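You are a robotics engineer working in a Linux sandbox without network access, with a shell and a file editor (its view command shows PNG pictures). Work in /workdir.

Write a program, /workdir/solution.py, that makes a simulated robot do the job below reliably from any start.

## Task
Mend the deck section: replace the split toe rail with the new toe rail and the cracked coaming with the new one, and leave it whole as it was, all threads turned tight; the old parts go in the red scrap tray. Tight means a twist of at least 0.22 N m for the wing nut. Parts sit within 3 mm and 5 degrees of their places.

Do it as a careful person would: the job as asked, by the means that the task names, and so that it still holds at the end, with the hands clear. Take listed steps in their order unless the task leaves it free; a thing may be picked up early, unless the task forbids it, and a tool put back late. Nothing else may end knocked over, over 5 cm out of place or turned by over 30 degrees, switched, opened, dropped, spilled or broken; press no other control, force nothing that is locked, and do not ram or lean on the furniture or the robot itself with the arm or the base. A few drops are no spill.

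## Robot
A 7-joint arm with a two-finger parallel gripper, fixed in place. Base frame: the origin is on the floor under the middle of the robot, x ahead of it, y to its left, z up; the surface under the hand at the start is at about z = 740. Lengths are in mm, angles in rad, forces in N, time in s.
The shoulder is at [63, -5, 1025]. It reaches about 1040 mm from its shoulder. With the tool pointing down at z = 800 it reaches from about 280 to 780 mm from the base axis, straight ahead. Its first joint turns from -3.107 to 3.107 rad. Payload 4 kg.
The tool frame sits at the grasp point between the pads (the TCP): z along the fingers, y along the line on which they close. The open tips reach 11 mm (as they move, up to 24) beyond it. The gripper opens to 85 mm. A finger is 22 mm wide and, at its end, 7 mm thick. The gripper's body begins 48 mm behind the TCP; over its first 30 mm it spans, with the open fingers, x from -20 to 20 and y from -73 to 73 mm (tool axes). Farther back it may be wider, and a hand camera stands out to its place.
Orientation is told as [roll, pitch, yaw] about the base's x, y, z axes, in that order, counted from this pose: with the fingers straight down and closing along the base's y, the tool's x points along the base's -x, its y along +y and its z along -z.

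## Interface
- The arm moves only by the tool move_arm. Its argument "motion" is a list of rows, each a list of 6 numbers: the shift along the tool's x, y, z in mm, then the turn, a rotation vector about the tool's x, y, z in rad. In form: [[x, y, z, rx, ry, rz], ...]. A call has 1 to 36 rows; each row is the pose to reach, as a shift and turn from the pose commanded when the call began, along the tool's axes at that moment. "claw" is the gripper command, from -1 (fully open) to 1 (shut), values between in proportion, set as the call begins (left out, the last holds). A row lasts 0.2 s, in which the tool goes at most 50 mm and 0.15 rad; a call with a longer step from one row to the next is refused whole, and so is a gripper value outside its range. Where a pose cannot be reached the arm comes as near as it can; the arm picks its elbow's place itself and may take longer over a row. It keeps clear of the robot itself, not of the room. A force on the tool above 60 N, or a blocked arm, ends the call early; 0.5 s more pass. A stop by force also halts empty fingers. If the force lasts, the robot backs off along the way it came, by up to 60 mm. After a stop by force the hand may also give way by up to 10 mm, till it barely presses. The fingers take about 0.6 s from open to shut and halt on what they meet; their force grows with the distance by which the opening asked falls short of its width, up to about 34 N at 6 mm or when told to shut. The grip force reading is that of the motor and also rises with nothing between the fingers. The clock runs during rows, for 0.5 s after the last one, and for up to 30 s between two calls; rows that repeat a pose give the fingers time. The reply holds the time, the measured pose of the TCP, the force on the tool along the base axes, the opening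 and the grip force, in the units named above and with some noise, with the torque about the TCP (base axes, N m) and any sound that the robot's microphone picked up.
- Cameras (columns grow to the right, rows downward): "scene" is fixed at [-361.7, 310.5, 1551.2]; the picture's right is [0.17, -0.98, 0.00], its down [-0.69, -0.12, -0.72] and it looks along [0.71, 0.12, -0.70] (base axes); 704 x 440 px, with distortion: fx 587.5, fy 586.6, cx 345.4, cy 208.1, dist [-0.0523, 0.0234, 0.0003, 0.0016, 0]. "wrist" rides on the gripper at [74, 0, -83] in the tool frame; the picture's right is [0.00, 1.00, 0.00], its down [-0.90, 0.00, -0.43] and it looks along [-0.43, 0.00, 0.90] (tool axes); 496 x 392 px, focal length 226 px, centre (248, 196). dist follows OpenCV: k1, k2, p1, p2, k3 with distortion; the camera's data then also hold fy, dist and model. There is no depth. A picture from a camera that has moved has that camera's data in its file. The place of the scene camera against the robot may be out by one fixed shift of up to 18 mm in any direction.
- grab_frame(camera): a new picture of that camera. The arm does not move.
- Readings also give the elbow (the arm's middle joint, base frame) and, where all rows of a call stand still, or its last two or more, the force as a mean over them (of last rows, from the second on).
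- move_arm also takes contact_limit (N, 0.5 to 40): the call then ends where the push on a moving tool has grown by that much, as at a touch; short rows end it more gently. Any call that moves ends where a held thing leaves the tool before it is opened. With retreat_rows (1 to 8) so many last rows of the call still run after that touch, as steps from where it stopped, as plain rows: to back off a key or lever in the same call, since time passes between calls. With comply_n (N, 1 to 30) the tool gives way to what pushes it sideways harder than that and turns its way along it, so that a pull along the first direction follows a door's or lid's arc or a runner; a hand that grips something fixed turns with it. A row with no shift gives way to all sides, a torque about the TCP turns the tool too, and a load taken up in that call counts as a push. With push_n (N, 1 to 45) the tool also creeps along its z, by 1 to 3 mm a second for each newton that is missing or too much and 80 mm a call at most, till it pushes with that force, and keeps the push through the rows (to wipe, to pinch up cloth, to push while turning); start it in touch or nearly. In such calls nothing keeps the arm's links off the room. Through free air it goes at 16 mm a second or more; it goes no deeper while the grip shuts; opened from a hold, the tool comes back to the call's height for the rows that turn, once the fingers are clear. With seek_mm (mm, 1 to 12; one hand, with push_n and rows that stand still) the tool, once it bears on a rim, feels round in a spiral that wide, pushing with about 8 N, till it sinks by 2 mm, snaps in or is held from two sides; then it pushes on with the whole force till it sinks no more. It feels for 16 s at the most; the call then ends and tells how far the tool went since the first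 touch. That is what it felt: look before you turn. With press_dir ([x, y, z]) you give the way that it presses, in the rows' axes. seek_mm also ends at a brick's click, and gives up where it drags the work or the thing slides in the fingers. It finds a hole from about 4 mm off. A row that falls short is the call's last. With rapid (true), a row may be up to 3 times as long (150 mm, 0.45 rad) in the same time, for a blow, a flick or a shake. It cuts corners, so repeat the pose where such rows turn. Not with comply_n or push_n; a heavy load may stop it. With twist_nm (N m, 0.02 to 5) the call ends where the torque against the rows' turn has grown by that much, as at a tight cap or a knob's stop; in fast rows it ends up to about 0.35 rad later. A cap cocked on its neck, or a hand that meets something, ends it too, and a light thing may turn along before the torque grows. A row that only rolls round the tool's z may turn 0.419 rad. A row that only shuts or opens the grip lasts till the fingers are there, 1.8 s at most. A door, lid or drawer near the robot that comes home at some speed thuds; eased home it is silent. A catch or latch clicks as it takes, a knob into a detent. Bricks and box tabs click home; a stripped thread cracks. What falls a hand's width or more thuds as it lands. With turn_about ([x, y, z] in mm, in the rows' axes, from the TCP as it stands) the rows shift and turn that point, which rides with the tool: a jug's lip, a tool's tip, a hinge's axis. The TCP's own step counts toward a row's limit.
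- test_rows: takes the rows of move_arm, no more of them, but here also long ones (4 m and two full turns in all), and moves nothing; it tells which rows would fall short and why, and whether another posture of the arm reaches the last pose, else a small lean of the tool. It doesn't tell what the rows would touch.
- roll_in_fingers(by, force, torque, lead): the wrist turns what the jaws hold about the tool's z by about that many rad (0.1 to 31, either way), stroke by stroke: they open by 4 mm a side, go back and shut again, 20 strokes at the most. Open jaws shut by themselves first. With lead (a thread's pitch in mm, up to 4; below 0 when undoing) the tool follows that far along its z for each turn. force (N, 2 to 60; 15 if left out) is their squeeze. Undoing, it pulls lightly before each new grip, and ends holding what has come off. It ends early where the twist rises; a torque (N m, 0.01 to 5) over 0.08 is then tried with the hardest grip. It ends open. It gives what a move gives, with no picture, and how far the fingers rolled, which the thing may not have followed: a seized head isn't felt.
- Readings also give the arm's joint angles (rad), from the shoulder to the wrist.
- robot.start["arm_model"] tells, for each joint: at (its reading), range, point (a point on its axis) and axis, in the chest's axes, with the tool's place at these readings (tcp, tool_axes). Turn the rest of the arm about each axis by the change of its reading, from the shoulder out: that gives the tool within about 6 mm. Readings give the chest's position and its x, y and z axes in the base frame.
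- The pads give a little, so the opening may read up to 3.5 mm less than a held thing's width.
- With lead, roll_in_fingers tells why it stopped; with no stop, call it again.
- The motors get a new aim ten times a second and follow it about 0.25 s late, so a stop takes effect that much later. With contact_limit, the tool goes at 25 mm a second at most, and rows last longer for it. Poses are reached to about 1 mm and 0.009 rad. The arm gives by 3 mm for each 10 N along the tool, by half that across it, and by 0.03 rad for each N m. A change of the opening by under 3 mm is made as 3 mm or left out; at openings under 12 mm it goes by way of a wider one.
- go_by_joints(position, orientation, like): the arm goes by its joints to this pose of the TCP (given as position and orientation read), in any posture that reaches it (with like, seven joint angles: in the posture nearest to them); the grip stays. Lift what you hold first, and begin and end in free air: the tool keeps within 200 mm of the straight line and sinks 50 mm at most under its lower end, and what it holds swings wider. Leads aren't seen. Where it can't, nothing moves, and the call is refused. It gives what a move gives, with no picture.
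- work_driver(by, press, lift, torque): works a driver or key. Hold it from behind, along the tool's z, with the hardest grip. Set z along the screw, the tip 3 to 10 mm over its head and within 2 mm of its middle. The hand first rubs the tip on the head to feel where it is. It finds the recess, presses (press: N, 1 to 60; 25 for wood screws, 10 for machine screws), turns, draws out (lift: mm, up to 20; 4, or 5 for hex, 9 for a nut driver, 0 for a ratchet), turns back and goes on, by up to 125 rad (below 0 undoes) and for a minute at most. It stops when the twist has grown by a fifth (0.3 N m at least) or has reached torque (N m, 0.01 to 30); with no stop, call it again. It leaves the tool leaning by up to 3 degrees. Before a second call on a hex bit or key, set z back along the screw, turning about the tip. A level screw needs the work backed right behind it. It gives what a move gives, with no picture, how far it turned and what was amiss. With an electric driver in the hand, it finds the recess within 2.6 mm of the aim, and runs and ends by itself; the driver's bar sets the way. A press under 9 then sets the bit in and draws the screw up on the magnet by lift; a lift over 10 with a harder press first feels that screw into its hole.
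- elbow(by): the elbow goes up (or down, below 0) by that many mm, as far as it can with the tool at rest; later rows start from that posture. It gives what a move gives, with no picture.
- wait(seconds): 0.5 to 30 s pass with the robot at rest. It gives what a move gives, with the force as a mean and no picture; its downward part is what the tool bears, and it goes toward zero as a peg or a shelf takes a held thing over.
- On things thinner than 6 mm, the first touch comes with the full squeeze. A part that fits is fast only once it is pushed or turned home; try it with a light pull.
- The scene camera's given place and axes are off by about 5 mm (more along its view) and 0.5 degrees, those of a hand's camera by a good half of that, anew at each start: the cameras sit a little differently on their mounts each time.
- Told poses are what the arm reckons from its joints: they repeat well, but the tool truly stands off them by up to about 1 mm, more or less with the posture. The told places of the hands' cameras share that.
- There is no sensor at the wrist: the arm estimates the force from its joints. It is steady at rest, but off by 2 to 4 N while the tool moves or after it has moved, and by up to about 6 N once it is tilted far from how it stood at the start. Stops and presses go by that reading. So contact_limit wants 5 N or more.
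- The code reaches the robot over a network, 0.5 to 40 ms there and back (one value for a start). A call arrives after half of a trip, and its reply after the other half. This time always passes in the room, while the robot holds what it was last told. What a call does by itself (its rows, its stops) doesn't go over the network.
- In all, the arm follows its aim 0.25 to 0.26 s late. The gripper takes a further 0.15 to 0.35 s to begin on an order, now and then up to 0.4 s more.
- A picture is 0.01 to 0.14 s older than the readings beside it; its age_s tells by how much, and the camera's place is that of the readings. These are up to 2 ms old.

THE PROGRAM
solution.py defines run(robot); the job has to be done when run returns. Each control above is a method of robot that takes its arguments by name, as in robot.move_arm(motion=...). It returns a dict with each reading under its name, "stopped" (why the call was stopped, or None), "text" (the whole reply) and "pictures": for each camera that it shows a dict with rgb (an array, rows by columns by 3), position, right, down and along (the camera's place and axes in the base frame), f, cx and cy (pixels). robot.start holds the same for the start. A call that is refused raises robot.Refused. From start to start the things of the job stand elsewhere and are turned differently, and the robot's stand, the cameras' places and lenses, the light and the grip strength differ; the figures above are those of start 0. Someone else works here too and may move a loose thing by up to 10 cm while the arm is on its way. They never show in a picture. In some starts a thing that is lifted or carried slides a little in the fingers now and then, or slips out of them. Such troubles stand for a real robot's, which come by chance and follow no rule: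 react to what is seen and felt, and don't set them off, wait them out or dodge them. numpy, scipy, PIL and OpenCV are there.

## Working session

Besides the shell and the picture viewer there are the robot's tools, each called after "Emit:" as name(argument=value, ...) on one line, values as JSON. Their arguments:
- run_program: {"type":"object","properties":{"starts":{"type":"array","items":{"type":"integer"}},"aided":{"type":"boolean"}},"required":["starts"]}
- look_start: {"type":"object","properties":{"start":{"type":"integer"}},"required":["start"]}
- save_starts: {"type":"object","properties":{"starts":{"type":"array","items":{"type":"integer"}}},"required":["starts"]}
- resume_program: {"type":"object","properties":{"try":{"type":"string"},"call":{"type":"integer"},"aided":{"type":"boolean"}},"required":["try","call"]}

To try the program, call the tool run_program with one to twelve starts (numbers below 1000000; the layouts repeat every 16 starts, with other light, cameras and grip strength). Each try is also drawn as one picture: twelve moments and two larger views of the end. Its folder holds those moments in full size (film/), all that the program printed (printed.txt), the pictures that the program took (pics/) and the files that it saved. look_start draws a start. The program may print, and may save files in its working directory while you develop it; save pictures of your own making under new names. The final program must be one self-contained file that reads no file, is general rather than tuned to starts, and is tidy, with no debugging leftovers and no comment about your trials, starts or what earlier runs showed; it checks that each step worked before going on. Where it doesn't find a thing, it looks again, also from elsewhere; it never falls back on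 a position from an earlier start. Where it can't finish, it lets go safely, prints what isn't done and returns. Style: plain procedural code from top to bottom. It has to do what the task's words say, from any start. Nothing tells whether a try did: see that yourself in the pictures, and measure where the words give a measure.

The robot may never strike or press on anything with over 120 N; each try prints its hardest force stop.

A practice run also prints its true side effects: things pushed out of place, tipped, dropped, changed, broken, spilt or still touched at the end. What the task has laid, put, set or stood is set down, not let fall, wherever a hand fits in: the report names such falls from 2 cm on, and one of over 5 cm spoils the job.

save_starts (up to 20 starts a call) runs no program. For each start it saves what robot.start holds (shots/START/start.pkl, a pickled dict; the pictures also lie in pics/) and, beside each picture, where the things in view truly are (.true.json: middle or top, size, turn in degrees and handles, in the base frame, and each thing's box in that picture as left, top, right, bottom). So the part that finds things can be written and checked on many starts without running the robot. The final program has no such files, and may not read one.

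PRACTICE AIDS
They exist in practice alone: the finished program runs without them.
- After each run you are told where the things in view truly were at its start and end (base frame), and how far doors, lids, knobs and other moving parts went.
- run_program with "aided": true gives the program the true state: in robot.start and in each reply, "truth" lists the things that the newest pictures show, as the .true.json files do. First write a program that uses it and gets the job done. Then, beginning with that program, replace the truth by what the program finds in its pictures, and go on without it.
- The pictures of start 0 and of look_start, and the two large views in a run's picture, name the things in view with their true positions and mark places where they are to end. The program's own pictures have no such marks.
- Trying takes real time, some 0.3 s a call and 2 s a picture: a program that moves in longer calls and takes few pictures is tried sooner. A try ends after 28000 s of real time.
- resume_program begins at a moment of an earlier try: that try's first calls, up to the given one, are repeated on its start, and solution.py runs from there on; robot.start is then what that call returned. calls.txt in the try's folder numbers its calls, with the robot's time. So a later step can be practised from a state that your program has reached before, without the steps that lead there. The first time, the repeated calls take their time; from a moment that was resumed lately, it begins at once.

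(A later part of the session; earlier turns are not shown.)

```bash
cd /workdir; cat dev/c_vision.py dev/d_find.py
```

```text
# ---------------------------------------------------------------- seeing

# A tint is the logarithm of red and of blue over green, less that of the table. The tint of each
# thing lies near a line from its dullest to its richest look; the last number tells how near.
COLOURS = {NEW_RAIL: ((0.55, -0.6), (0.75, -1.1), 0.13), NEW_COAMING: ((0.7, -0.42), (1.15, -0.75), 0.13),
           OLD_RAIL: ((0.31, -0.3), (0.35, -0.37), 0.05), OLD_COAMING: ((0.31, -0.3), (0.35, -0.37), 0.05),
           TRACK: ((0.22, -0.16), (0.4, -0.4), 0.08), CAP: ((0.37, -0.46), (0.47, -0.7), 0.07),
           TRAY: ((0.9, -0.29), (1.6, -0.45), 0.11)}
BRASS = np.array([0.65, -1.05])


def make_view(picture, opening):
    """A wrist picture with its camera's frame and its colours counted from those of the table."""
    rgb = np.asarray(picture['rgb'], np.float32)
    light = np.log(cv2.GaussianBlur(rgb, (0, 0), 0.7) + 4)
    tint = light[..., ::2] - light[..., 1:2]
    blueness = tint[..., 1] - tint[..., 0]
    blue = (blueness > max(0.15, 0.6 * np.percentile(blueness, 97))) & (rgb[..., 2] > 50)
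    if blue.mean() > 0.08:
        S['table tint'] = np.median(tint[blue], axis=0)
    tint = tint - S.get('table tint', np.array([-0.21, 0.15], np.float32))
    axes = np.array([picture['right'], picture['down'], picture['along']], float).T
    return dict(image=np.sqrt(cv2.GaussianBlur(rgb, (0, 0), 0.6)), tint=tint.astype(np.float32),
                camera=frame(picture['position'], axes), f=picture['f'], open=past_fingers(rgb.shape[:2], opening),
                centre=np.array([picture['cx'], picture['cy']], float) - 0.5)


def past_fingers(shape, opening):
    """The pixels of a wrist picture that the fingers leave free."""
    rows, columns = np.indices(shape)
    beside = np.abs(columns - shape[1] / 2) > 0.8 * opening - 5
    return ((rows < np.interp(opening, [50, 85], [332, 322]))
            & ~(beside & (rows > np.interp(opening, [30, 85], [210, 222]))))


def snap():
    send([S['aim']])
    picture = S['robot'].grab_frame(camera='wrist')['pictures']['wrist']
    S['view'] = make_view(picture, S['width'])
    S['eye'] = np.linalg.inv(tool_frame(S['now'])) @ S['view']['camera']
    return S['view']


def camera_of(view, mount=None):
    return nudged(view['camera'], S['mount'] if mount is None else mount)


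def project(view, points, mount=None):
    camera = camera_of(view, mount)
    local = (points - camera[:3, 3]) @ camera[:3, :3]
    return view['centre'] + view['f'] * local[..., :2] / np.maximum(local[..., 2:], 1e-3)


def sample(image, pixels):
    """The image at these pixels, and zero outside it."""
    flat = np.clip(pixels, -9, 9999).reshape(-1, 2).astype(np.float32)
    padded = np.resize(flat, (len(flat) // 500 + 1, 500, 2))
    values = cv2.remap(image.astype(np.float32), padded, None, cv2.INTER_LINEAR)
    return values.reshape(-1, *image.shape[2:])[:len(flat)].reshape(pixels.shape[:-1] + image.shape[2:])


def in_picture(view, pixels):
    return sample(view['open'], pixels) > 0.99


def in_sight(view, points, skip=()):
    eye = camera_of(view)[:3, 3]
    return in_picture(view, project(view, points)) & (entry(eye, points - eye, -0.8, skip) > 0.995)


def tableness(view):
    return np.clip((0.24 - np.linalg.norm(view['tint'], axis=-1)) / 0.1, 0, 1)


def likeness(view, name):
    """For each pixel, from 0 to 1, how well it has the colour of this thing."""
    dull, rich, near = COLOURS[name]
    line, tint = np.subtract(rich, dull), view['tint'] - dull
    off = tint - np.clip(tint @ line / (line @ line), 0, 1)[..., None] * line
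    return np.clip(2.5 - 2 * np.linalg.norm(off, axis=-1) / near, 0, 1)


def seen_from_above(views, masks, height, unseen):
    """The masks laid out on the map at this height, as a mean over the views that show each cell."""
    points, total, count = map_points(height), 0.0, 0.0
    for view, mask in zip(views, masks):
        pixels = project(view, points)
        shown = in_picture(view, pixels)
        total, count = total + shown * sample(mask, pixels), count + shown
    return np.where(count > 0, total / np.maximum(count, 1), unseen).astype(np.float32)


def outline_table(views):
    """Marks the table on the map, as the hull of all that shows its blue."""
    blue = seen_from_above(views, [tableness(view) > 0.5 for view in views], TABLE, 0) > 0.3
    cells = np.argwhere(cv2.erode(np.uint8(blue), np.ones((5, 5))))[:, ::-1].astype(np.int32)
    if len(cells):
        cv2.fillConvexPoly(S['table'], cv2.convexHull(cells), 1)


def likely_places(views, name, height, width, count=3):
    """Level frames at this height where a face of the thing's length and this width has its colour."""
    layer = seen_from_above(views, [likeness(view, name) for view in views], height, 0.3) - 0.3
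    length = SIZES[name][0]
    reach = int(np.hypot(length, width) / 2 / MAP_CELL) + 5
    cells = MAP_CELL * lattice(*[np.arange(-reach, reach + 1)] * 2).reshape(2 * reach + 1, -1, 2)
    yaws, scores = np.arange(0, PI, PI / 72), []
    for yaw in yaws:
        beyond = (np.abs(cells @ turned(yaw)[:2, :2]) - [length / 2, width / 2]).max(-1)
        inner, ring = np.clip(0.5 - beyond / MAP_CELL, 0, 1), (beyond > 2) & (beyond < 16)
        scores.append(cv2.filter2D(layer, -1, inner / inner.sum() - 0.6 * ring / ring.sum(),
                                   borderType=cv2.BORDER_CONSTANT))
    best, which, points, places = np.max(scores, 0), np.argmax(scores, 0), map_points(height), []
    best *= S['table']
    while len(places) < count and best.max() > 0.2:
        cell = np.unravel_index(best.argmax(), MAP_SHAPE)
        places.append(frame(points[cell], turned(yaws[which[cell]])))
        best[np.linalg.norm(points - points[cell], axis=-1) < 90] = 0
    return places


def rectangle(length, width, height, gap):
    """Points round a level rectangle, each with the way that its edge runs."""
    xs, ys = spaced(4 - length / 2, length / 2 - 4, gap), spaced(4 - width / 2, width / 2 - 4, gap / 2)
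    return np.vstack([lattice(xs, [-width / 2, width / 2], [height], [1], [0], [0]),
                      lattice([-length / 2, length / 2], ys, [height], [0], [1], [0])])


def outline(name):
    """Points on the edges of a thing, in its own frame, each with the way that its edge runs."""
    length, width, height = SIZES[name]
    if name == DECK:
        return np.vstack([rectangle(length, width, height / 2, 12), rectangle(341, 60, height / 2, 12)])
    if name == TRAY:
        rim = rectangle(length - 4, width - 4, height / 2 - 1, 12)
        return rim[(np.abs(rim[:, :2]) < [length / 2 - 16, width / 2 - 16]).any(1)]
    round_hole = np.arange(0, 2 * PI, PI / 8)
    cos, sin, flat = np.cos(round_hole), np.sin(round_hole), 0 * round_hole
    edges = [rectangle(length, width, z, 10) for z in (-height / 2, height / 2)]
    edges += [np.c_[x + HOLE_RADIUS * cos, HOLE_RADIUS * sin, flat + z, -sin, cos, flat]
              for x in (-HOLE_AT, HOLE_AT) for z in (-height / 2, height / 2)]
    edges.append(lattice([-length / 2, length / 2], [-width / 2, width / 2],
                         spaced(4 - height / 2, height / 2 - 4, 8), [0], [0], [1]))
    return np.vstack(edges)


def edges_near(view, points, ways, reach):
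    """The sharpest edge across each of these edge points: its pixel, its normal and its sharpness."""
    pixels = project(view, points)
    along = project(view, points + ways) - pixels
    along /= np.linalg.norm(along, axis=1, keepdims=True) + 1e-9
    across = along[:, ::-1] * [1, -1]
    steps = np.arange(-reach - 1, reach + 1.1, 0.5)
    lines = pixels[:, None] + steps[:, None] * across[:, None]
    profile = sum(sample(view['image'], lines + side * along[:, None]) for side in (-1, 0, 1)) / 3
    slope = np.linalg.norm(profile[:, 2:] - profile[:, :-2], axis=-1)
    before, middle, after = slope[:, :-2], slope[:, 1:-1], slope[:, 2:]
    peaks = middle * ((middle >= before) & (middle > after))
    pick = (np.minimum(peaks, 1.5) + 0.1 * peaks) * np.exp(-(steps[2:-2] / reach) ** 2)
    at = np.arange(len(points)), pick.argmax(1)
    bend = np.minimum(before[at] - 2 * middle[at] + after[at], -1e-6)
    offset = steps[2:-2][at[1]] + 0.5 * np.clip((before[at] - after[at]) / (2 * bend), -0.5, 0.5)
    return pixels + offset[:, None] * across, across, peaks[at]


def fit(views, names, spread, mount_spread=np.zeros(6), reaches=(10, 6, 3, 2)):
    """Moves the things as one until their edges lie on those in the views.

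    The spreads tell how far the first thing and the camera's mount may be off along their own axes.
    Returns the share of the edge points in sight that have an edge on them: of those on lengthwise
    edges or of the others, whichever is less.
    """
    origin, mount = PLACES[names[0]], S['mount']
    within = {name: np.linalg.inv(origin) @ PLACES[name] for name in names}
    points = np.vstack([moved(within[name], outline(name)[:, :3]) for name in names])
    ways = np.vstack([outline(name)[:, 3:] @ within[name][:3, :3].T for name in names])
    scale, state = np.r_[spread, mount_spread], np.zeros(12)

    def misses(trial):
        where, change = nudged(origin, (trial * scale)[:6]), (trial * scale)[6:]
        return np.concatenate([((project(view, moved(where, own), mount + change) - pixels) * across).sum(1)
                               for view, own, pixels, across in found])

    for reach in reaches:
        where, found, shown, sharp = PLACES[names[0]], [], [], []
        for view in views:
            visible = in_sight(view, moved(where, points))
            if visible.any():
                pixels, across, sharpness = edges_near(view, moved(where, points[visible]),
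                                                       ways[visible] @ where[:3, :3].T, reach)
                clear = sharpness > 0.3
                found.append((view, points[visible][clear], pixels[clear], across[clear]))
                shown += list(np.abs(ways[visible, 0]) > 0.99)
                sharp += list(clear)
        if sum(sharp) < 20:
            return 0.0
        for _ in range(5):
            miss = misses(state)
            slopes = np.stack([(misses(state + 1e-3 * unit) - miss) / 1e-3 if size else 0 * miss
                               for unit, size in zip(np.eye(12), scale)], 1)
            weighted = slopes.T / (1 + (3 * miss / reach) ** 2)
            state -= np.linalg.solve(weighted @ slopes + np.eye(12), weighted @ miss + state)
        S['mount'] = mount + (state * scale)[6:]
        PLACES.update({name: nudged(origin, (state * scale)[:6]) @ within[name] for name in names})
    lengthwise, hit = np.array(shown), np.array(sharp)
    distance = np.linalg.norm(views[0]['camera'][:3, 3] - origin[:3, 3])
    hit[hit.copy()] = np.abs(misses(state)) < max(1.4, 1.4 * views[0]['f'] / distance)
    return min(hit[group].mean() for group in (lengthwise, ~lengthwise) if group.sum() >= 6)


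def has_colour(view, name):
    """Whether what shows of the thing's place has the thing's colour."""
    points = moved(PLACES[name], skin(name) * [0.97, 0.6, 1])
    points = points[in_sight(view, points)]
    return len(points) > 10 and sample(likeness(view, name), project(view, points)).mean() > 0.4


def silhouettes(view, names, margin):
    """The pixels on which these things lie, each grown by the margin."""
    cover = np.zeros(view['open'].shape, np.uint8)
    for name in set(names) & set(PLACES):
        for middle, size in boxes_of(name):
            corners = moved(PLACES[name], middle + lattice(*[(-h, h) for h in np.array(size) / 2 + margin]))
            if (moved(np.linalg.inv(camera_of(view)), corners)[:, 2] > 10).all():
                cv2.fillConvexPoly(cover, cv2.convexHull(np.rint(project(view, corners)).astype(np.int32)), 1)
    return cover > 0


def brassiness(view):
    """For each pixel, from 0 to 1, how far it stands out from its surroundings toward brass."""
    coded = np.clip(128 + 80 * view['tint'], 0, 255).astype(np.uint8)
    around = (np.dstack([cv2.medianBlur(coded[..., i].copy(), 51) for i in (0, 1)]) - 128.0) / 80
    toward = BRASS - around
    share = ((view['tint'] - around) * toward).sum(-1) / np.maximum((toward ** 2).sum(-1), 0.15)
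    return np.clip((share - 0.08) / 0.5, 0, 1)


def fit_for_brass(view, nut, more=()):
    """The pixels where brass would be this nut: not those of the other nuts or of wood of that colour."""
    wood = silhouettes(view, [NEW_RAIL, NEW_COAMING, *more], 3) & ~silhouettes(view, [TRACK], -2)
    return view['open'] & ~wood & ~silhouettes(view, set(NUTS) - {nut}, 2)


def brass_spots(views, nut):
    """Upright frames for the nut at the specks of brass on the table or the deck, the clearest first."""
    specks = []
    for view in views:
        brass = brassiness(view) * fit_for_brass(view, nut, [CAP])
        speck = cv2.GaussianBlur(brass, (0, 0), 4) - cv2.GaussianBlur(brass, (0, 0), 16)
        rows, columns = np.nonzero((speck == cv2.dilate(speck, np.ones((25, 25)))) & (speck > 0.15))
        camera = camera_of(view)
        ways = np.c_[(np.c_[columns, rows] - view['centre']) / view['f'], np.ones(len(rows))] @ camera[:3, :3].T
        far = np.minimum((TABLE + 7 - camera[2, 3]) / np.minimum(ways[:, 2], -0.1),
                         entry(camera[:3, 3], ways, 4, [nut]))
        specks += zip(-speck[rows, columns], map(tuple, camera[:3, 3] + far[:, None] * ways))
    spots = []
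    for _, spot in sorted(specks):
        spot = np.array(spot)
        if (on_map(S['table'], spot) and on_map(S['clutter'], spot) <= TABLE
                and all(np.linalg.norm(spot[:2] - other[:2, 3]) > 25 for other in spots)):
            spots.append(nut_rests(nut, spot)[0][0])
    return spots


def nut_rests(nut, place):
    """The ways in which the nut can rest at this place: on a stud, or on its foot, its wings or its side."""
    yaws = np.arange(0, PI, PI / 8)
    for other in NUTS:
        if np.linalg.norm(seat(other)[:2, 3] - place[:2]) < 9:
            return [[frame(seat(other)[:3, 3] + THREAD * UP, turned(yaw)) for yaw in yaws]]
    floor = np.r_[place[:2], ground(place[None], 0, [nut], False)[0]]
    return [[frame(floor + height * UP, turned(yaw) @ spin([roll, 0, 0])) for yaw in yaws]
            for roll, height in ((0, 10.5), (PI, 10.5), (LYING, 7), (-LYING, 7))]


def nut_pieces():
    """The boss, the wings and the mouth of the hole as convex bodies, in the nut's own frame."""
    angles = np.arange(0, 2 * PI, PI / 8)
    rings = [np.c_[radius * np.cos(angles), radius * np.sin(angles), z + 0 * angles]
             for radius, z in ((8.3, -10.5), (7, 1.5), (4.5, 1.5))]
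    profile = [(7, -9.5), (14, -6.5), (20.5, 2.5), (20.5, 7.5), (18, 10.5), (14, 9.5), (7, -0.5)]
    wing = np.array([(x, y, z) for x, z in profile for y in (-1.8, 1.8)])
    return [np.vstack(rings[:2]), wing, wing * [-1, 1, 1], rings[2]]


def climb(score, start, spread, rounds=12, tries=30):
    """The frame near this one with the best score, found by ever narrower random trials."""
    def tried(change):
        return frame(start[:3, 3] + change[:3], spin(change[3:]) @ start[:3, :3])

    chance, mean, spread = np.random.default_rng(0), np.zeros(6), np.array(spread, float)
    for _ in range(rounds):
        trials = mean + spread * chance.standard_normal((tries, 6))
        best = trials[np.argsort([-score(tried(trial)) for trial in trials])[:tries // 5]]
        mean, spread = best.mean(0), 0.4 * spread + 0.6 * best.std(0)
    return tried(mean)


def fit_nut(view, nut):
    """Moves the nut until its shape covers the brass in the view; returns how well they overlap."""
    pieces, place = nut_pieces(), PLACES[nut][:3, 3]
    middle, zoom = project(view, place), 2 * np.linalg.norm(camera_of(view)[:3, 3] - place) / view['f']
    window = middle + (lattice(np.arange(160), np.arange(160))[:, ::-1].reshape(160, 160, 2) - 80) / zoom
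    brass, telling = sample(brassiness(view), window), sample(fit_for_brass(view, nut), window)

    def shape_at(where):
        shape = np.zeros((160, 160), np.uint8)
        for piece, mark in zip(pieces, (1, 1, 1, 2)):
            corners = 80 + zoom * (project(view, moved(where, piece)) - middle)
            cv2.fillConvexPoly(shape, cv2.convexHull(np.rint(8 * corners).astype(np.int32)), mark, shift=3)
        return shape

    def gain(where):
        inside = shape_at(where) == 1
        return ((brass[inside] - 0.45) * telling[inside]).sum()

    def overlap(where):
        shape = shape_at(where)
        near = cv2.dilate(np.uint8(shape > 0), np.ones((21, 21))) * (shape == 0)
        return ((brass * telling)[shape == 1].sum()
                / ((0.25 + 0.75 * telling)[shape == 1].sum() + (brass * telling * near).sum() + 1))

    def alike(where):
        return np.abs(where[2, :3] - PLACES[nut][2, :3]).max() < 0.05

    starts = [max(rests, key=gain) for rests in nut_rests(nut, place)]
    starts += [frame(start[:3, 3], PLACES[nut][:3, :3]) for start in starts if alike(start)]
    best = max((climb(gain, start, [4, 4, 0, 0, 0, 0.25]) for start in starts),
               key=lambda where: overlap(where) + 0.04 * alike(where))
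    if overlap(best) < 0.62:
        leaning = climb(gain, best, [3, 3, 0, 0.4, 0.4, 0.3], 20, 50)
        best = leaning if overlap(leaning) > overlap(best) + 0.1 else best
    PLACES[nut] = facing(best, PLACES[nut])
    return overlap(best)


def map_table(views):
    """Maps the bare table, and how high unknown things on it may reach, by where its blue shows."""
    outline_table(views)
    blues = [tableness(view) for view in views]
    bare = seen_from_above(views, [blue > 0.5 for blue in blues], TABLE, 0) > 0.05
    strange = seen_from_above(views, [view['open'] & ~silhouettes(view, PLACES, 6) for view in views], TABLE, 0) > 0.05
    points = map_points(TABLE)
    behind = moved(np.linalg.inv(PLACES[DECK]), points)[..., 1] > -SIZES[DECK][1] / 2
    solid = cv2.morphologyEx(np.uint8(strange & ~bare & behind), cv2.MORPH_OPEN, np.ones((4, 4))) > 0
    heights = np.full(MAP_SHAPE, TABLE, np.float32)
    for height in np.arange(TABLE + 20, TABLE + 300, 20):
        heights[solid] = height
        for view, blue in zip(views, blues):
            solid[solid] = sample(blue * view['open'], project(view, map_points(height)[solid])) < 0.5
    S['clutter'] = cv2.dilate(heights, np.ones((5, 5)))
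    bare |= ground(points, 16, clutter=False) > TABLE
    S['table edge'] = MAP_CELL * cv2.distanceTransform(np.uint8(bare | behind), cv2.DIST_L2, 5)
    S['bare'] = MAP_CELL * cv2.distanceTransform(np.uint8(bare), cv2.DIST_L2, 5)


# ---------------------------------------------------------------- getting about

def pivoted(angle):
    """The held thing's frame in the tool's frame, had it tipped this far between the pads."""
    pads = frame([0, 0, 10])
    return pads @ frame(np.zeros(3), spin([0, angle, 0])) @ np.linalg.inv(pads) @ np.linalg.inv(S['grasp'])


def riding_points():
    """The hand and what it holds, with room for that to tip, as points in the tool frame."""
    points = [hand_points(S['width'])]
    if S['held']:
        points += [moved(pivoted(angle), skin(S['held'], 16)) for angle in (-S['sway'], S['sway'])]
    return np.vstack(points)


def cleared(poses, margin):
    """The poses, raised over what lies under them and drawn into the arm's reach."""
    poses, points = np.array(poses), riding_points()
    for _ in range(3):
        poses[:, 2] += np.maximum(0, margin - headroom(poses, points, margin, [S['held']]))
        if all(overreach(pose) <= 0 and not cramped(pose) for pose in poses):
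            break
        poses = np.array([drawn_in(pose) for pose in poses])
    return poses


def travel(goal, margin=12.0):
    """Goes to the pose through free air, over whatever is in the way and no higher than that needs."""
    if abs(S['joints'][2]) > 0.6:
        take_readings(S['robot'].elbow(by=300))
    start, best = S['aim'], None
    stride = 1 if S['held'] else 2
    inward = np.r_[SHOULDER[:2] - (start + goal)[:2] / 2, 0, 0, 0, 0]
    for pull, share in itertools.product((0, 90), (0.5, 0, 1)):
        via = (start + goal) / 2 + pull * inward / np.linalg.norm(inward)
        via[5] = start[5] + share * (goal[5] - start[5])
        poses = cleared([start] + path(via, goal, step=23, swing=0.14 / stride), margin)
        heights = np.minimum(np.maximum.accumulate(poses[:, 2]), np.maximum.accumulate(poses[::-1, 2])[::-1])
        poses[:, 2] = maximum_filter1d(heights, 2 * stride + 1)
        cost = len(poses) + heights.max() / 8
        if best is None or cost < best[0]:
            best = cost, [drawn_in(pose) for pose in [*poses[:-1:stride], poses[-1]]]
        if heights.max() < max(start[2], goal[2], TABLE + 200) + 30:
            break
    if not go(*best[1], goal, step=30 if S['held'] else 48):
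        raise Trouble('the arm was stopped on its way: ' + S['stopped'])
    S['aim'] = S['aim'] + 0.3 * (S['now'] - S['aim'])


def look_from(pose):
    travel(cleared([pose], 25)[0], 20)
    return snap()


def high_pose(azimuth, lean):
    return hand(SHOULDER + [470 * np.cos(azimuth), 470 * np.sin(azimuth), 95], azimuth - PI, lean)


def pose_over(place, yaw, distance, lean=0.4):
    """A pose from which the camera sees the place at this distance, a little over the picture's middle."""
    axes = axes_of([0, 0, 0, 0, lean, yaw])
    return pose_of(place - axes @ (CAMERA_IN_TOOL + distance * np.array([-0.3, 0, 0.954])), axes)


def straighten_arm():
    """Brings the arm to its plain posture, elbow up and the last joint in the middle of its range."""
    for azimuth in (np.clip(heading(S['now'][:3] - SHOULDER), -0.1, 1.3), 0.9, 0.5, 0.1):
        pose = high_pose(azimuth, 0.3)
        try:
            reply = S['robot'].go_by_joints(position=list(pose[:3]), orientation=[0, pose[4], wrap(pose[5])],
                                            like=[azimuth, 0.2, 0, 1.3, 0, 1.3, 0])
        except S['robot'].Refused:
            continue
        S['aim'] = pose
        take_readings(reply)
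        return
    go(high_pose(0.6, 0.3))


# ---------------------------------------------------------------- finding things

LEVEL = np.array([15, 15, 0, 0, 0, 0.1])
DECK_PARTS = [OLD_RAIL, TRACK, OLD_COAMING, CAP]


def lying_places(views, name):
    """Where the thing may lie, by its colour."""
    if name in NUTS:
        return brass_spots(views, name)
    height = SIZES[name][2]
    return [place @ frame(-height / 2 * UP)
            for place in likely_places(views, name, TABLE + height, SIZES[name][1])]


def match(view, name):
    """Fits the thing to the view, and tells from 0 to 1 how well it fits."""
    if name in NUTS:
        return fit_nut(view, name)
    rise = np.abs(PLACES[name][2, :3]).clip(0, 1)
    return fit([view], [name], np.r_[15 * np.sqrt(1 - rise ** 2), 0.1 * rise]) * has_colour(view, name)


def recognise(view, name):
    """How well the view shows the thing near its last known place, which is then put right; else 0."""
    last = PLACES[name]
    quality = match(view, name)
    if quality > 0.54:
        rested = S['rested'].get(name)
        if name in NUTS and rested is not None and np.linalg.norm(rested[:3, 3] - PLACES[name][:3, 3]) < 2.5:
            PLACES[name][:3, 3] = rested[:3, 3]
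        return quality
    for place in lying_places([view], name)[:4]:
        if np.linalg.norm(place[:2, 3] - last[:2, 3]) < (40 if name in NUTS else 150):
            PLACES[name] = facing(place, last)
            quality = match(view, name)
            if quality > (0.54 if name in NUTS else 0.65):
                return quality
    PLACES[name] = last
    return 0


def look_at(name, afresh=False):
    """Takes a picture from where the most of the thing's place shows; afresh, from another side than now."""
    where, options = PLACES[name], []
    distance = 170 if name in NUTS else 340 if name == TRAY else 290 + SIZES[name][2] / 2
    points = moved(where, skin(name, 14) * [1.1, 1.5, 1.02])
    view = dict(S['view'], open=past_fingers(S['view']['open'].shape, S['width']))
    for turn, lean in itertools.product(np.arange(4) * PI / 2, (0.4, 0.15, 0.7)):
        pose = cleared([pose_over(where[:3, 3], heading(where[:, 0]) + turn, distance, lean)], 25)[0]
        view['camera'] = tool_frame(pose) @ S['eye']
        far = np.linalg.norm(view['camera'][:3, 3] - where[:3, 3]) / distance
        swing = abs(pose[5] - S['aim'][5])
        cost = (far + abs(lean - 0.4) + 0.08 * swing + 0.06 * abs(wrist_twist(pose)) + 9 * (afresh and swing < 0.8)
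                - 4 * in_sight(view, points, [name]).mean() + 9 * (abs(wrist_twist(pose)) > 2.5))
        options.append((cost, len(options), pose))
    return look_from(min(options)[2])


def found_at(name, place):
    """Looks closely at this place, from two sides if in doubt, and tells whether the thing is there."""
    PLACES[name] = place
    S['match'] = first = recognise(look_at(name), name)
    if first > 0.62 or (name in NUTS and not first):
        return first > 0
    S['match'] = recognise(look_at(name, afresh=True), name)
    return S['match'] > 0.56 or (name in BARS and first > 0)


def search(name, views, last, tried):
    """Goes through the places where these views may show the thing, until it is found."""
    PLACES.pop(name, None)
    places = lying_places(views, name)
    if name in NUTS:
        order = [rank + np.linalg.norm(place[:2, 3] - last[:2, 3]) / 40 for rank, place in enumerate(places)]
        places = [places[index] for index in np.argsort(order)]
    for place in [place for place in places if all(np.abs(place - other).max() > 12 for other in tried)][:5]:
        tried.append(place)
        if found_at(name, place if last is None else facing(place, last)):
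            return True
    PLACES.pop(name, None)
    return False


def sweeps():
    """Gives ever more views of the table from high up."""
    views = []
    for lean, azimuths in ((0.3, (1.4, 0.65, -0.1)), (0.65, (-0.7, 0.1, 0.9, 1.7)), (0.1, (1.9, 1.0, 0.3, -0.6))):
        views = views + [look_from(high_pose(azimuth, lean)) for azimuth in azimuths]
        outline_table(views)
        yield views


def views_of(place, distance, sides):
    place = np.r_[place[:2], TABLE + 30]
    return [look_from(pose_over(place, heading(place - SHOULDER) - PI + yaw, distance, lean)) for yaw, lean in sides]


def search_views(last):
    """Gives views round the last known place, then of the whole table, then close ones all round the deck."""
    if last is not None:
        yield views_of(last[:3, 3], 320, ((-PI / 2, 0.2), (0, 0.7), (PI / 2, 0.2)))
    yield from sweeps()
    for place in moved(PLACES[DECK], lattice([0, -260, 260], [0, 170, -130], [0])):
        yield views_of(place, 260, ((-0.8, 0.25), (0.8, 0.25)))


def locate(name):
    """Finds the thing anew, where it was last known or elsewhere."""
    if S['in view'] == name:
        return
    last, tried = PLACES.get(name), []
    guesses = [] if last is None else [last]
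    if name in S['fallen']:
        S['fallen'].discard(name)
        guesses = [seat(name) @ frame(THREAD * UP * (name in NUTS)), S['rested'].pop(name, last)]
        guesses = [facing(guess, last) for guess in guesses
                   if guess is not last and np.linalg.norm(guess[:2, 3] - last[:2, 3]) < 25]
    if not (any(found_at(name, guess) for guess in guesses)
            or any(search(name, views, last, tried) for views in search_views(last))):
        PLACES.update({} if last is None else {name: last})
        raise Trouble('the %s was not found' % name)
    S['in view'] = name


def set_deck(where):
    PLACES[DECK] = where
    PLACES.update({name: seat(name) for name in DECK_PARTS + NUTS})


def find_deck(views):
    """Finds the deck by its yellow cap, and from close views of it also how the camera truly sits."""
    for place in likely_places(views, CAP, TABLE + 138, SIZES[CAP][1]):
        fits = []
        for flip in (0, PI):
            set_deck(nudged(place, [0, 0, -SIZES[CAP][2] / 2, 0, 0, flip]) @ frame(-np.array(SEATS[CAP])))
            fits.append((fit(views, [DECK] + DECK_PARTS, LEVEL, reaches=(8, 6, 4, 3)), flip, PLACES[DECK]))
        set_deck(max(fits)[2])
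        close = [look_from(pose_at(PLACES[DECK] @ tool_frame(np.array(pose))))
                 for pose in ([60, -57, 180, 0, 0, PI], [0, 0, 240, 0, 0, -PI / 2],
                              [0, -57, 220, 0, 0.35, -PI / 2], [-60, -57, 180, 0, 0, 0])]
        for depth in (0, -8, 8):
            S['mount'] = np.r_[0, 0, depth, 0, 0, 0.0]
            set_deck(max(fits)[2])
            if fit(close, [DECK] + DECK_PARTS, LEVEL, np.r_[3, 3, 7, [0.006] * 3], (10, 8, 6, 4, 3, 2, 2)) > 0.7:
                set_deck(PLACES[DECK])
                return close
    S['mount'] = np.zeros(6)
    PLACES.clear()
    return []


def survey():
    """Finds the deck, the tray and the new parts, and maps the rest of the table."""
    straighten_arm()
    for views in sweeps():
        for name in (TRAY, NEW_RAIL, NEW_COAMING):
            for place in lying_places(views, name)[:1]:
                PLACES[name] = place
        close = find_deck(views)
        if close:
            break
    else:
        raise Trouble('the deck was not found')
    map_table(views + close)
    for name in (TRAY, NEW_RAIL, NEW_COAMING):
        locate(name)
        close.append(S['view'])
    map_table(views + close)
```

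```bash
cd /workdir; cat dev/e_handle.py
```

```text
# ---------------------------------------------------------------- picking up and setting down

NUT_GRIP = 16.0
SWAY = 0.14
PROBES = [(0, 0), (1, 0), (-1, 0), (0, 1), (0, -1), (1, 1), (-1, -1), (1, -1), (-1, 1),
          (2, 0), (-2, 0), (3, 0), (-3, 0)]


def grasps(name, shifts=(0, 10, 20, 35, 50, -10, -20, -35, -50)):
    """The ways to grip an upright thing from above: a cost, the tool's frame in the thing's, the width."""
    _, width, height = SIZES[name]
    if name in NUTS:
        return [(20 * abs(skew), tool_frame(np.array([0, 0, NUT_GRIP, 0, 0, side + skew])), width)
                for side in (0, PI) for skew in (0, -0.3, 0.3)]
    found = []
    for side, shift, lean in itertools.product((0, PI), shifts, (0, 0.15, 0.3, 0.45, 0.6)):
        lowest = 1.5 - height / 2 + tip_reach(width) * np.cos(lean) + 11 * np.sin(lean)
        grasp = tool_frame(np.array([-shift * np.cos(side), 0, max(height / 2 - 3, lowest), 0, lean, side]))
        hole = moved(np.linalg.inv(grasp), [-HOLE_AT * np.cos(side), 0, height / 2]) - CAMERA_IN_TOOL
        hidden = hole[0] > 0.19 * hole[2]
        found.append(((shift * height / 500) ** 2 + (shift / 30) ** 2 + 3 * hidden
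                      + (lean / (0.2 if height < 20 else 0.5)) ** 2, grasp, width))
    return found


def underside(nut, where):
    return moved(where, np.vstack(nut_pieces()))[:, 2].min()


def pinch(nut, point, turn, width):
    """The tool's frame in the nut's, so turned, with the fingertips at this point and just over the ground."""
    axes = axes_of([0, 0, 0, *turn])
    floor = ground(PLACES[nut][None, :3, 3], 0, [nut], False)[0]
    tip = np.r_[point[:2], floor + 1 + 11 * abs(axes[2, 0]) + (width / 2 + 20) * abs(axes[2, 1])]
    return np.linalg.inv(PLACES[nut]) @ frame(tip - tip_reach(width) * axes[:, 2], axes)


def pinches(nut):
    """Grips on a nut however it lies, good enough to lift it out of a tight place."""
    where, found = PLACES[nut], []
    for turn, lean, shift in itertools.product(np.arange(24) * PI / 12, (0, 0.15, 0.3, 0.45, 0.6, -0.15, -0.3),
                                               (0, -4, 4, -8, 8)):
        yaw = heading(where[:, 0]) + turn
        grasp = pinch(nut, where[:3, 3] - turned(yaw)[:, 0] * shift, (0, lean, yaw), 17)
        found.append((abs(shift + 12 * lean) / 2 + 5 * abs(lean) + 3 * abs(np.sin(2 * turn)) + abs(np.sin(turn)),
                      grasp, min(41, 20 + 36 * abs(np.sin(turn)))))
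    return found


def lift_needed(name, where):
    """How far the thing has to rise from there to be clear of its neighbours."""
    points = moved(where, skin(name, 14))
    return max(20, (ground(points, 12, [name]) - points[:, 2]).max() + 14)


def hand_fits(pose, name, opening, width):
    """Whether the hand can reach the pose from above, and open and shut there."""
    points = np.vstack([hand_points(opening), hand_points(width)])
    return in_reach(pose) and headroom([pose], points, 2.5, [name])[0] > 0.5


def plan_grasp(name, grips, targets):
    """The best of these grips that suits both where the thing is and one of the targets.

    Returns the tool's frame in the thing's, the width gripped, the opening to come with and the target.
    """
    options, lift = [], lift_needed(name, PLACES[name])
    drops = [lift_needed(name, target) for target in targets]
    for cost, grasp, width in grips:
        here = pose_at(PLACES[name] @ grasp)
        spares = list(itertools.takewhile(lambda spare: in_reach(raised(here, lift))
                                          and hand_fits(here, name, width + spare, width), (9, 16, 24)))
        for rank, target in enumerate(targets if spares else []):
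            there = pose_at(target @ grasp)
            if in_reach(raised(there, drops[rank])):
                turn = abs(there[5] - here[5]) + 0.5 * (abs(wrist_twist(here)) + abs(wrist_twist(there)))
                options += [(cost + 0.5 * turn + 0.05 * rank + 40 / spare, len(options), spare,
                             (grasp, width, width + spare, target), there) for spare in spares]
    for *_, plan, there in sorted(options)[:2500]:
        if hand_fits(there, name, plan[2], plan[1]):
            return plan
    return None


def both_ways(targets):
    return [nudged(target, [0, 0, 0, 0, 0, flip]) for target in targets for flip in (0, PI)]


def lower(depth, limit, step=2.0):
    """Goes down until the hand feels a push; returns how far short of the depth it ended."""
    goal = raised(S['aim'], -depth)
    go(goal, step=step, contact_limit=limit)
    return S['now'][2] - goal[2]


def top_over(name, pose):
    """How far the hand has to be drawn back from this pose for its fingertips to pass over the thing."""
    way = backed(pose, 1)[:3] - pose[:3]
    near = moved(PLACES[name], skin(name)) - pose[:3]
    near = near[np.linalg.norm(near[:, :2], axis=1) < 70]
    return (near @ way).max(initial=-20) + 26


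def check_from_above(name):
    """Takes a last look at the thing from just over it, and follows a small shift."""
    planned, before = PLACES[name], S['match']
    quality = recognise(snap(), name)
    shift, turn = (PLACES[name] - planned)[:3, 3], wrap(heading(PLACES[name][:, 0]) - heading(planned[:, 0]))
    if quality < before - 0.12 and np.linalg.norm(shift) < 12 and (quality or name in S['doubted']):
        PLACES[name] = planned
    elif not quality or np.linalg.norm(shift) > 6 or abs(turn) > (0.4 if name in NUTS else 0.1):
        S['doubted'].add(name)
        raise Trouble('the %s is not where it seemed to be' % name)
    elif name in NUTS:
        PLACES[name] = frame(planned[:3, 3] + shift * [1, 1, 0], turned(turn) @ planned[:3, :3])
    S['doubted'].discard(name)


def grip(name, grasp, width, opening):
    """Comes down round the thing and shuts the fingers on it."""
    set_opening(opening)
    pose = pose_at(PLACES[name] @ grasp)
    clear = top_over(name, pose) + 14
    travel(backed(pose, clear), 8)
    check_from_above(name)
    pose = pose_at(PLACES[name] @ grasp)
    go(backed(pose, clear - 6))
    if not go(pose, step=5, contact_limit=12) and S['now'][2] > pose[2] + 2.5:
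        raise Trouble('the fingers struck something at the %s' % name)
    set_opening(0)
    if not (6 < S['width'] < width + 4 if name in NUTS else abs(S['width'] - width + 0.5) < 2.5):
        raise Trouble('the fingers did not close on the %s' % name)
    offset = np.linalg.inv(tool_frame(pose)) @ tool_frame(S['now'])
    S['rested'][name] = PLACES[name]
    S.update(held=name, opening=opening, grasp=grasp @ frame(offset[:3, 3] * [1, 0, 1]), sway=SWAY)


def pick_up(name, plan):
    """Grips and lifts the thing as planned, and returns the target of the plan."""
    grip(name, *plan[:3])
    go(raised(S['aim'], lift_needed(name, PLACES[name])), step=15)
    if name in BARS and not check_in_hand():
        raise Trouble('the %s tipped in the fingers' % name)
    return plan[3]


def check_in_hand():
    """Looks how the held bar sits between the fingers, where it may have slid; tells whether it hangs level."""
    name = S['held']
    view, before, fits = snap(), PLACES[name], []
    for angle, shift in itertools.product((0, 0.15, -0.15, 0.35, -0.35, 0.6, -0.6, 0.9, -0.9), (0, -12, 12)):
        PLACES[name] = nudged(tool_frame(S['now']) @ pivoted(angle), [shift, 0, 0, 0, 0, 0])
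        quality = fit([view], [name], [6, 1, 2, 0, 0.03, 0.01], reaches=(16, 10, 6, 3, 2))
        slide = np.linalg.inv(before) @ PLACES[name]
        tip = Rotation.from_matrix(slide[:3, :3]).as_rotvec()[1]
        fits.append((quality - 0.3 * (abs(tip) > 0.13), tip, slide[0, 3], slide[2, 3]))
        if fits[-1][0] > 0.7:
            break
    _, tip, slid, sunk = max(fits + [(0.5, 0, 0, 0)])
    PLACES[name] = before
    if abs(tip) > 0.13:
        S['sway'] = abs(tip) + SWAY
        return False
    PLACES[name] = nudged(before, [slid, 0, sunk * (abs(sunk) > 7), 0, tip * (abs(tip) > 0.06), 0])
    S.update(grasp=np.linalg.inv(PLACES[name]) @ tool_frame(S['now']), sway=SWAY)
    return True


def carry_to(target):
    """Brings the held thing over the target, clear of all that stands there; tells whether it hangs level."""
    name = S['held']
    height = lift_needed(name, target)
    travel(raised(pose_at(target @ S['grasp']), height + SIZES[name][0] / 2 * np.sin(S['sway'] - SWAY / 2)))
    level = name in NUTS or check_in_hand()
    if level:
        go(raised(pose_at(target @ S['grasp']), height))
    return level


def let_go():
    """Opens the fingers and draws them clear of what they held."""
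    name, S['held'] = S['held'], None
    set_opening(S['opening'])
    go(backed(S['aim'], max(10, top_over(name, S['aim']) + 12)))


def set_down(target):
    """Puts the held thing down at the target and lets go once it stands."""
    name = S['held']
    carry_to(target)
    for _ in range(2):
        short = lower(S['now'][2] - pose_at(target @ S['grasp'])[2] + 8, 8, step=3)
        if short < 13:
            break
    if short > (26 if name in NUTS else 16):
        go(raised(S['aim'], 15))
        raise Trouble('something is in the way under the %s' % name)
    let_go()
    PLACES[name] = S['rested'][name] = target


def roomy(name, spot):
    """Whether the thing, standing at this spot, is clear of all else and easy to grip."""
    plain = sorted(grasps(name, [0]), key=lambda option: option[0])[:6 if name in NUTS else 2]
    poses = [pose for pose in (pose_at(spot @ grasp) for _, grasp, _ in plain) if in_reach(raised(pose, 70))]
    width = SIZES[name][1]
    return (2 * len(poses) >= len(plain)
            and ground(moved(spot, skin(name, 20)), 18 if name in NUTS else 10, [name]).max() <= TABLE
            and all(hand_fits(pose, name, width + 28, width) for pose in poses))


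def free_spots(name, near, count, kept=None, apart=1):
    """Places on the bare table where the thing can wait, the nearest to this point first."""
    deck, margin = PLACES[DECK], 18 if name in NUTS else 10
    base = skin(name, 20)
    base = base[base[:, 2] < 0.01 - SIZES[name][2] / 2]
    height = TABLE + SIZES[name][2] / 2 - deck[2, 3]
    places = moved(deck, lattice(np.arange(-500, 501, 10 * apart), np.arange(-200, 301, 6 * apart), [height]))
    feet = places[:, None] + base @ deck[:3, :3].T
    taken = np.uint8(ground(map_points(TABLE), margin - 4, [name]) > TABLE)
    free = (on_map(S['bare'], feet).min(1) > margin) & ~on_map(taken, feet).any(1)
    if kept is not None:
        free &= (np.abs(moved(np.linalg.inv(kept), places))[:, :2] > [200, 60]).any(1)
    edge = on_map(S['table edge'], feet).min(1)
    cost = np.linalg.norm(places - near, axis=1) + 2 * np.maximum(0, (90 if name in NUTS else 45) - edge)
    for part in {NEW_RAIL, NEW_COAMING} - {name}:
        if PLACES[part][2, 3] < TABLE + SIZES[part][2]:
            cost += 200 * (np.abs(moved(np.linalg.inv(PLACES[part]), feet))[..., :2] < [180, 100]).all(-1).any(1)
    spots = (frame(places[index], deck[:3, :3]) for index in sorted(np.flatnonzero(free), key=cost.__getitem__))
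    return list(itertools.islice((spot for spot in spots if roomy(name, spot)), count))


def park(near, kept=None):
    """Sets what the hand holds down on a free spot of the table, or failing that where it came from."""
    name = S['held']
    options = [(abs(pose_at(spot @ S['grasp'])[5] - S['aim'][5]) + 0.1 * (rank // 2), rank, spot)
               for rank, spot in enumerate(both_ways(free_spots(name, near, 30, kept)))]
    for _, _, spot in sorted(options):
        pose = pose_at(spot @ S['grasp'])
        if in_reach(raised(pose, 50)) and hand_fits(pose, name, S['opening'], S['width']):
            return set_down(spot)
    if name not in S['rested']:
        raise Trouble('there is no free spot for the %s' % name)
    set_down(S['rested'][name])


def handy(nut, target):
    """Whether a nut that is let go like this comes to lie where it is easy to take up again."""
    if -0.95 < target[2, 2] < 0.8:
        yaws = [heading(-target[:, 2])]
    else:
        yaws = heading(target[:, 0]) + np.array([0, PI]) + PI / 2 * (target[2, 2] < 0)
    return any(in_reach(raised(pose, 50)) and abs(wrist_twist(pose)) < 2
               and headroom([pose], hand_points(60), 10, [nut])[0] > 0
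               for pose in (hand(np.r_[target[:2, 3], TABLE + 26], yaw) for yaw in yaws))


def shift_nut(nut):
    """Moves a nut that has fallen awkwardly to the open table, and if it can, tips it toward its foot there."""
    where = PLACES[nut]
    spots = free_spots(nut, where[:3, 3], 30, apart=4)

    def resting(axes):
        tilted = [frame(spot[:3, 3], turned(yaw) @ axes) for spot in spots for yaw in np.arange(12) * PI / 6]
        return [frame((TABLE - underside(nut, target)) * UP) @ target for target in tilted if handy(nut, target)]

    plan, roll = None, np.arctan2(where[2, 1], where[2, 2])
    if not upright(where) and abs(where[2, 0]) < 0.25:
        by_wing_tips = [(3 * lean, pinch(nut, moved(where, [0, 0, 7 - 18 * lean]),
                                         (0, -lean, heading(where[:, 0]) + turn), 41), 41)
                        for turn in (-PI / 2, PI / 2) for lean in (0, 0.15, 0.3)]
        rolls = [np.copysign(0.55, roll)] if abs(roll) < 2.6 else [2.4, -2.4]
        plan = plan_grasp(nut, by_wing_tips, [target for end in rolls for target in resting(spin([end, 0, 0]))])
    plan = plan or plan_grasp(nut, pinches(nut), resting(where[:3, :3])[:40])
    if plan is None:
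        return rake(nut)
    target = pick_up(nut, plan)
    carry_to(target)
    go(raised(pose_at(target @ S['grasp']), 1.5), step=3, contact_limit=8)
    let_go()
    del S['rested'][nut]


def drag(name):
    """Slides a bar along the table to where it can be lifted, by whatever part of it the fingers get at."""
    where, points = PLACES[name], skin(name, 14)
    grips = [(grasp, width, width + spare) for _, grasp, width in
             sorted(grasps(name, range(-150, 151, 25)), key=lambda option: option[0]) for spare in (24, 12)
             if hand_fits(pose_at(where @ grasp), name, width + spare, width)][:40:4]
    moves = lattice(np.arange(-180, 181, 30), np.arange(-120, 121, 15), [0], [0], [0], np.arange(-3, 4) * 0.2)
    for move in sorted(moves, key=lambda move: np.linalg.norm(move * [1, 1, 0, 0, 0, 250]))[1:]:
        goal = nudged(where, move)
        if grips and on_map(S['bare'], moved(goal, points)).min() > 10 and roomy(name, goal):
            for grasp, width, opening in grips:
                poses = path(pose_at(goal @ grasp), start=pose_at(where @ grasp), step=12, swing=0.05)
                swept = np.array([moved(tool_frame(pose) @ np.linalg.inv(grasp), points) for pose in poses])
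                if (ground(swept, -1, [name]).max() <= TABLE
                        and all(hand_fits(pose, name, opening, width) for pose in poses)):
                    grip(name, grasp, width, opening)
                    go(raised(pose_at(goal @ S['grasp']), 1), step=8, contact_limit=15)
                    return let_go()
    rake(name)


def rake(name):
    """Presses the shut fingertips on a low thing that they cannot get round, and wipes it into the open."""
    where = PLACES[name]
    points = moved(where, np.vstack(nut_pieces())[::3] if name in NUTS else skin(name, 14))
    floor, top = ground(where[None, :3, 3], 0, [name], False)[0], points[:, 2].max()
    spots = moved(where, lattice([0] if name in NUTS else [0, 40, -40, 80, -80, 120, -120], [0, 7, -7], [0]))
    presses = [hand(np.r_[spot[:2], top - 3 + 11 * abs(lean)] - tip_reach(0) * axes_of([0, 0, 0, 0, lean, yaw])[:, 2],
                    yaw, lean) for spot in spots for lean in (0, 0.2, -0.2)
               for yaw in heading(PLACES[DECK][:, 0]) + np.arange(8) * PI / 4]
    presses = [pose for pose in presses if top < floor + 45 and hand_fits(pose, name, 0, 0)][:40]
    for shift in sorted(lattice(*[np.arange(-120, 121, 10)] * 2, [0]), key=np.linalg.norm)[9:]:
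        if (presses and ground(points + shift, 16 if name in NUTS else 28, [name]).max() <= floor + 1
                and ground(points + shift, 0, [name]).min() > floor - 1 and on_map(S['bare'], points + shift).min() > 0
                and (ground(points + np.linspace(0, 1, 8)[:, None, None] * shift, -2, [name])
                     <= ground(points, 2, [name]).clip(floor + 1)).all()):
            for pose in presses:
                if all(hand_fits(pose + np.r_[share * shift, 0, 0, 0], name, 0, 0) for share in (0.3, 0.6, 1)):
                    return wipe(name, pose, shift)
    raise Trouble('the fingers cannot get at the %s' % name)


def wipe(name, pose, shift):
    set_opening(0)
    travel(raised(pose, 15), 8)
    lower(25, 6)
    go(S['aim'] + np.r_[shift, 0, 0, 0], step=5, push_n=10, press_dir=list(-axes_of(pose)[2]))
    S['aim'] = S['now'].copy()
    go(raised(S['aim'], 30))
    set_opening(TURNING_GAP)
    PLACES[name] = frame(shift) @ PLACES[name]
    S['rested'].pop(name, None)


def tray_spots(name):
    """Places in the tray where the part can stand."""
    tray, spots = PLACES[TRAY], []
    for across in (36, -36, 46, -46, 20, -20, 0, 60, -60):
        height = TRAY_FLOOR + (SIZES[name][2] - SIZES[TRAY][2]) / 2
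        spot = nudged(tray, [across, 0, height, 0, 0, PI / 2])
        if ground(moved(spot, skin(name)), 6, [name]).max() < TABLE + TRAY_FLOOR + 1:
            spots.append(spot)
    return both_ways(sorted(spots[:2], key=lambda spot: np.linalg.norm(spot[:2, 3] - PLACES[DECK][:2, 3]))
                     + spots[2:])


def sink_onto(target, drop, limit, size):
    """Tries spots round the target until the held thing, at this height over it, sinks onto the studs."""
    name = S['held']
    for shift in PROBES:
        pose = pose_at(nudged(target, np.r_[size * shift[0], size * shift[1], 0, 0, 0, 0]) @ S['grasp'])
        go(raised(pose, drop + 5))
        lower(16, limit, step=1.5)
        if PLACES[name][2, 3] - target[2, 3] < drop - 3:
            return True
        go(raised(S['aim'], 8))
    return False


def onto_studs(target):
    """Lowers the held bar over both its studs, down to its seat, and lets go."""
    name = S['held']
    over = stud_top(name) - (target[2, 3] - SIZES[name][2] / 2)

    def height():
        return PLACES[name][2, 3] - target[2, 3]

    for _ in range(2):
        if not carry_to(target):
            raise Trouble('the %s tipped in the fingers' % name)
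        if sink_onto(target, over, 14, 3.5):
            for _ in range(2):
                if height() > 4:
                    lower(height() + 8, 14, step=5)
            if height() < 8:
                let_go()
                PLACES[name] = target
                return
            go(raised(S['aim'], over + 20 - height()), step=20)
    raise Trouble('the %s does not go over its studs' % name)


# ---------------------------------------------------------------- the wing nuts

PITCH = 1.25
TIGHT = 0.6
TURNING_GAP = 50.0


def stroke_ends(nut, height, yaw):
    """The two hand poses, half a turn apart, between which this nut is worked: the lesser yaw first."""
    pose = hand(seat(nut)[:3, 3] + (NUT_GRIP + height) * UP, yaw)
    if wrist_twist(pose) > 0:
        pose[5] -= PI
    return pose, pose + np.r_[0, 0, 0, 0, 0, PI]


def turn_to(pose, swing=0.4, **options):
    return send(path(pose, swing=swing), **options)


def grip_nut(nut):
    set_opening(0)
    if not 12.5 < S['width'] < 19:
        raise Trouble('the fingers did not close on the %s' % nut)


def comes_loose():
    """Pulls lightly at the gripped nut, and tells whether it follows."""
    pose, before = S['aim'].copy(), S['now'][2]
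    pose[2] = before
    go(raised(pose, 2.5))
    if S['now'][2] - before > 1.4:
        return True
    go(pose)
    return False


def align_deck(nut, touches):
    """Sets the deck's frame by where the jaws, which centre themselves on a nut, have felt its stud."""
    across = np.array([axes_of(pose)[:2, 1] for pose in touches])
    along = (across * np.array(touches)[:, :2]).sum(1)
    S['felt'][nut] = np.linalg.lstsq(across, along, rcond=None)[0]
    pair = [other for other in S['felt'] if SEATS[other][1] == SEATS[nut][1]]
    deck, felt = PLACES[DECK].copy(), np.array([S['felt'][other] for other in pair])
    if len(pair) == 2:
        deck[:3, :3] = turned(heading((felt[0] - felt[1]) * SEATS[pair[0]][0]))
    deck[:2, 3] += (felt - moved(deck, [SEATS[other] for other in pair])[:, :2]).mean(0)
    if np.abs(deck - PLACES[DECK]).max() < 4:
        PLACES[DECK] = deck


def unscrew(nut):
    """Undoes the nut by half turns, and lifts it off its stud."""
    yaw, touches = heading(PLACES[nut][:, 0]), []
    risen = PLACES[nut][2, 3] - seat(nut)[2, 3]
    set_opening(TURNING_GAP)
    travel(raised(stroke_ends(nut, risen, yaw)[0], 30), 8)
    if lower(30, 12, step=5) > 3:
        raise Trouble('the fingers struck something at the %s' % nut)
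    for stroke in range(26):
        grip_nut(nut)
        start = stroke_ends(nut, risen, yaw)[0]
        risen = min(risen + PITCH / 2, THREAD)
        end = stroke_ends(nut, risen, yaw)[1]
        if stroke in (1, 2):
            touches.append(S['now'])
            turn_to((start + end) / 2)
            touches.append(S['now'])
        turn_to(end)
        PLACES[nut] = frame(seat(nut)[:3, 3] + risen * UP, turned(yaw))
        if stroke == 2:
            align_deck(nut, touches + [S['now']])
        if risen > THREAD - 1.5 and comes_loose():
            S.update(held=nut, opening=44.0, sway=SWAY, grasp=tool_frame(np.array([0, 0, NUT_GRIP, 0, 0, 0])))
            S['screwed'].discard(nut)
            S['rested'].pop(nut, None)
            go(raised(S['aim'], 20), step=10)
            return
        set_opening(TURNING_GAP)
        turn_to(stroke_ends(nut, risen, yaw)[0])
    raise Trouble('the %s does not come off' % nut)


def start_thread(nut, target):
    """Sets the held nut on its stud and gives it a half turn; it then has to hold against a pull."""
    for _ in range(2):
        carry_to(target)
        if S['width'] > 12.5 and sink_onto(target, STUD_SPARE, 8, 1.5):
            turn_to(S['aim'] - np.r_[0, 0, PITCH / 2, 0, 0, PI])
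            if not comes_loose():
                S['held'] = None
                S['screwed'].add(nut)
                return
            go(raised(S['aim'], 25), step=10)
    raise Trouble('the %s does not take the thread' % nut)


def tighten(nut):
    """Runs the nut, which the hand is at, down by half turns until it is tight."""
    yaw, height = heading(PLACES[DECK][:, 0]), THREAD - PITCH / 2
    for _ in range(22):
        set_opening(TURNING_GAP)
        turn_to(stroke_ends(nut, height, yaw)[1])
        grip_nut(nut)
        height = max(height - PITCH / 2, 0)
        end = stroke_ends(nut, height, yaw)[0]
        while not turn_to(end, swing=0.1 if height < 1.5 else 0.3, twist_nm=TIGHT):
            further = S['aim'] - np.r_[0, 0, 0, 0, 0, 0.45]
            if not turn_to(further, swing=0.07, twist_nm=TIGHT - 0.1):
                PLACES[nut] = frame(seat(nut)[:3, 3] + height * UP, turned(S['aim'][5]))
                set_opening(TURNING_GAP)
                go(raised(S['aim'], 35))
                if height > 2.5:
                    raise Trouble('the %s binds before it is down' % nut)
                return
    raise Trouble('the %s does not get tight' % nut)
```

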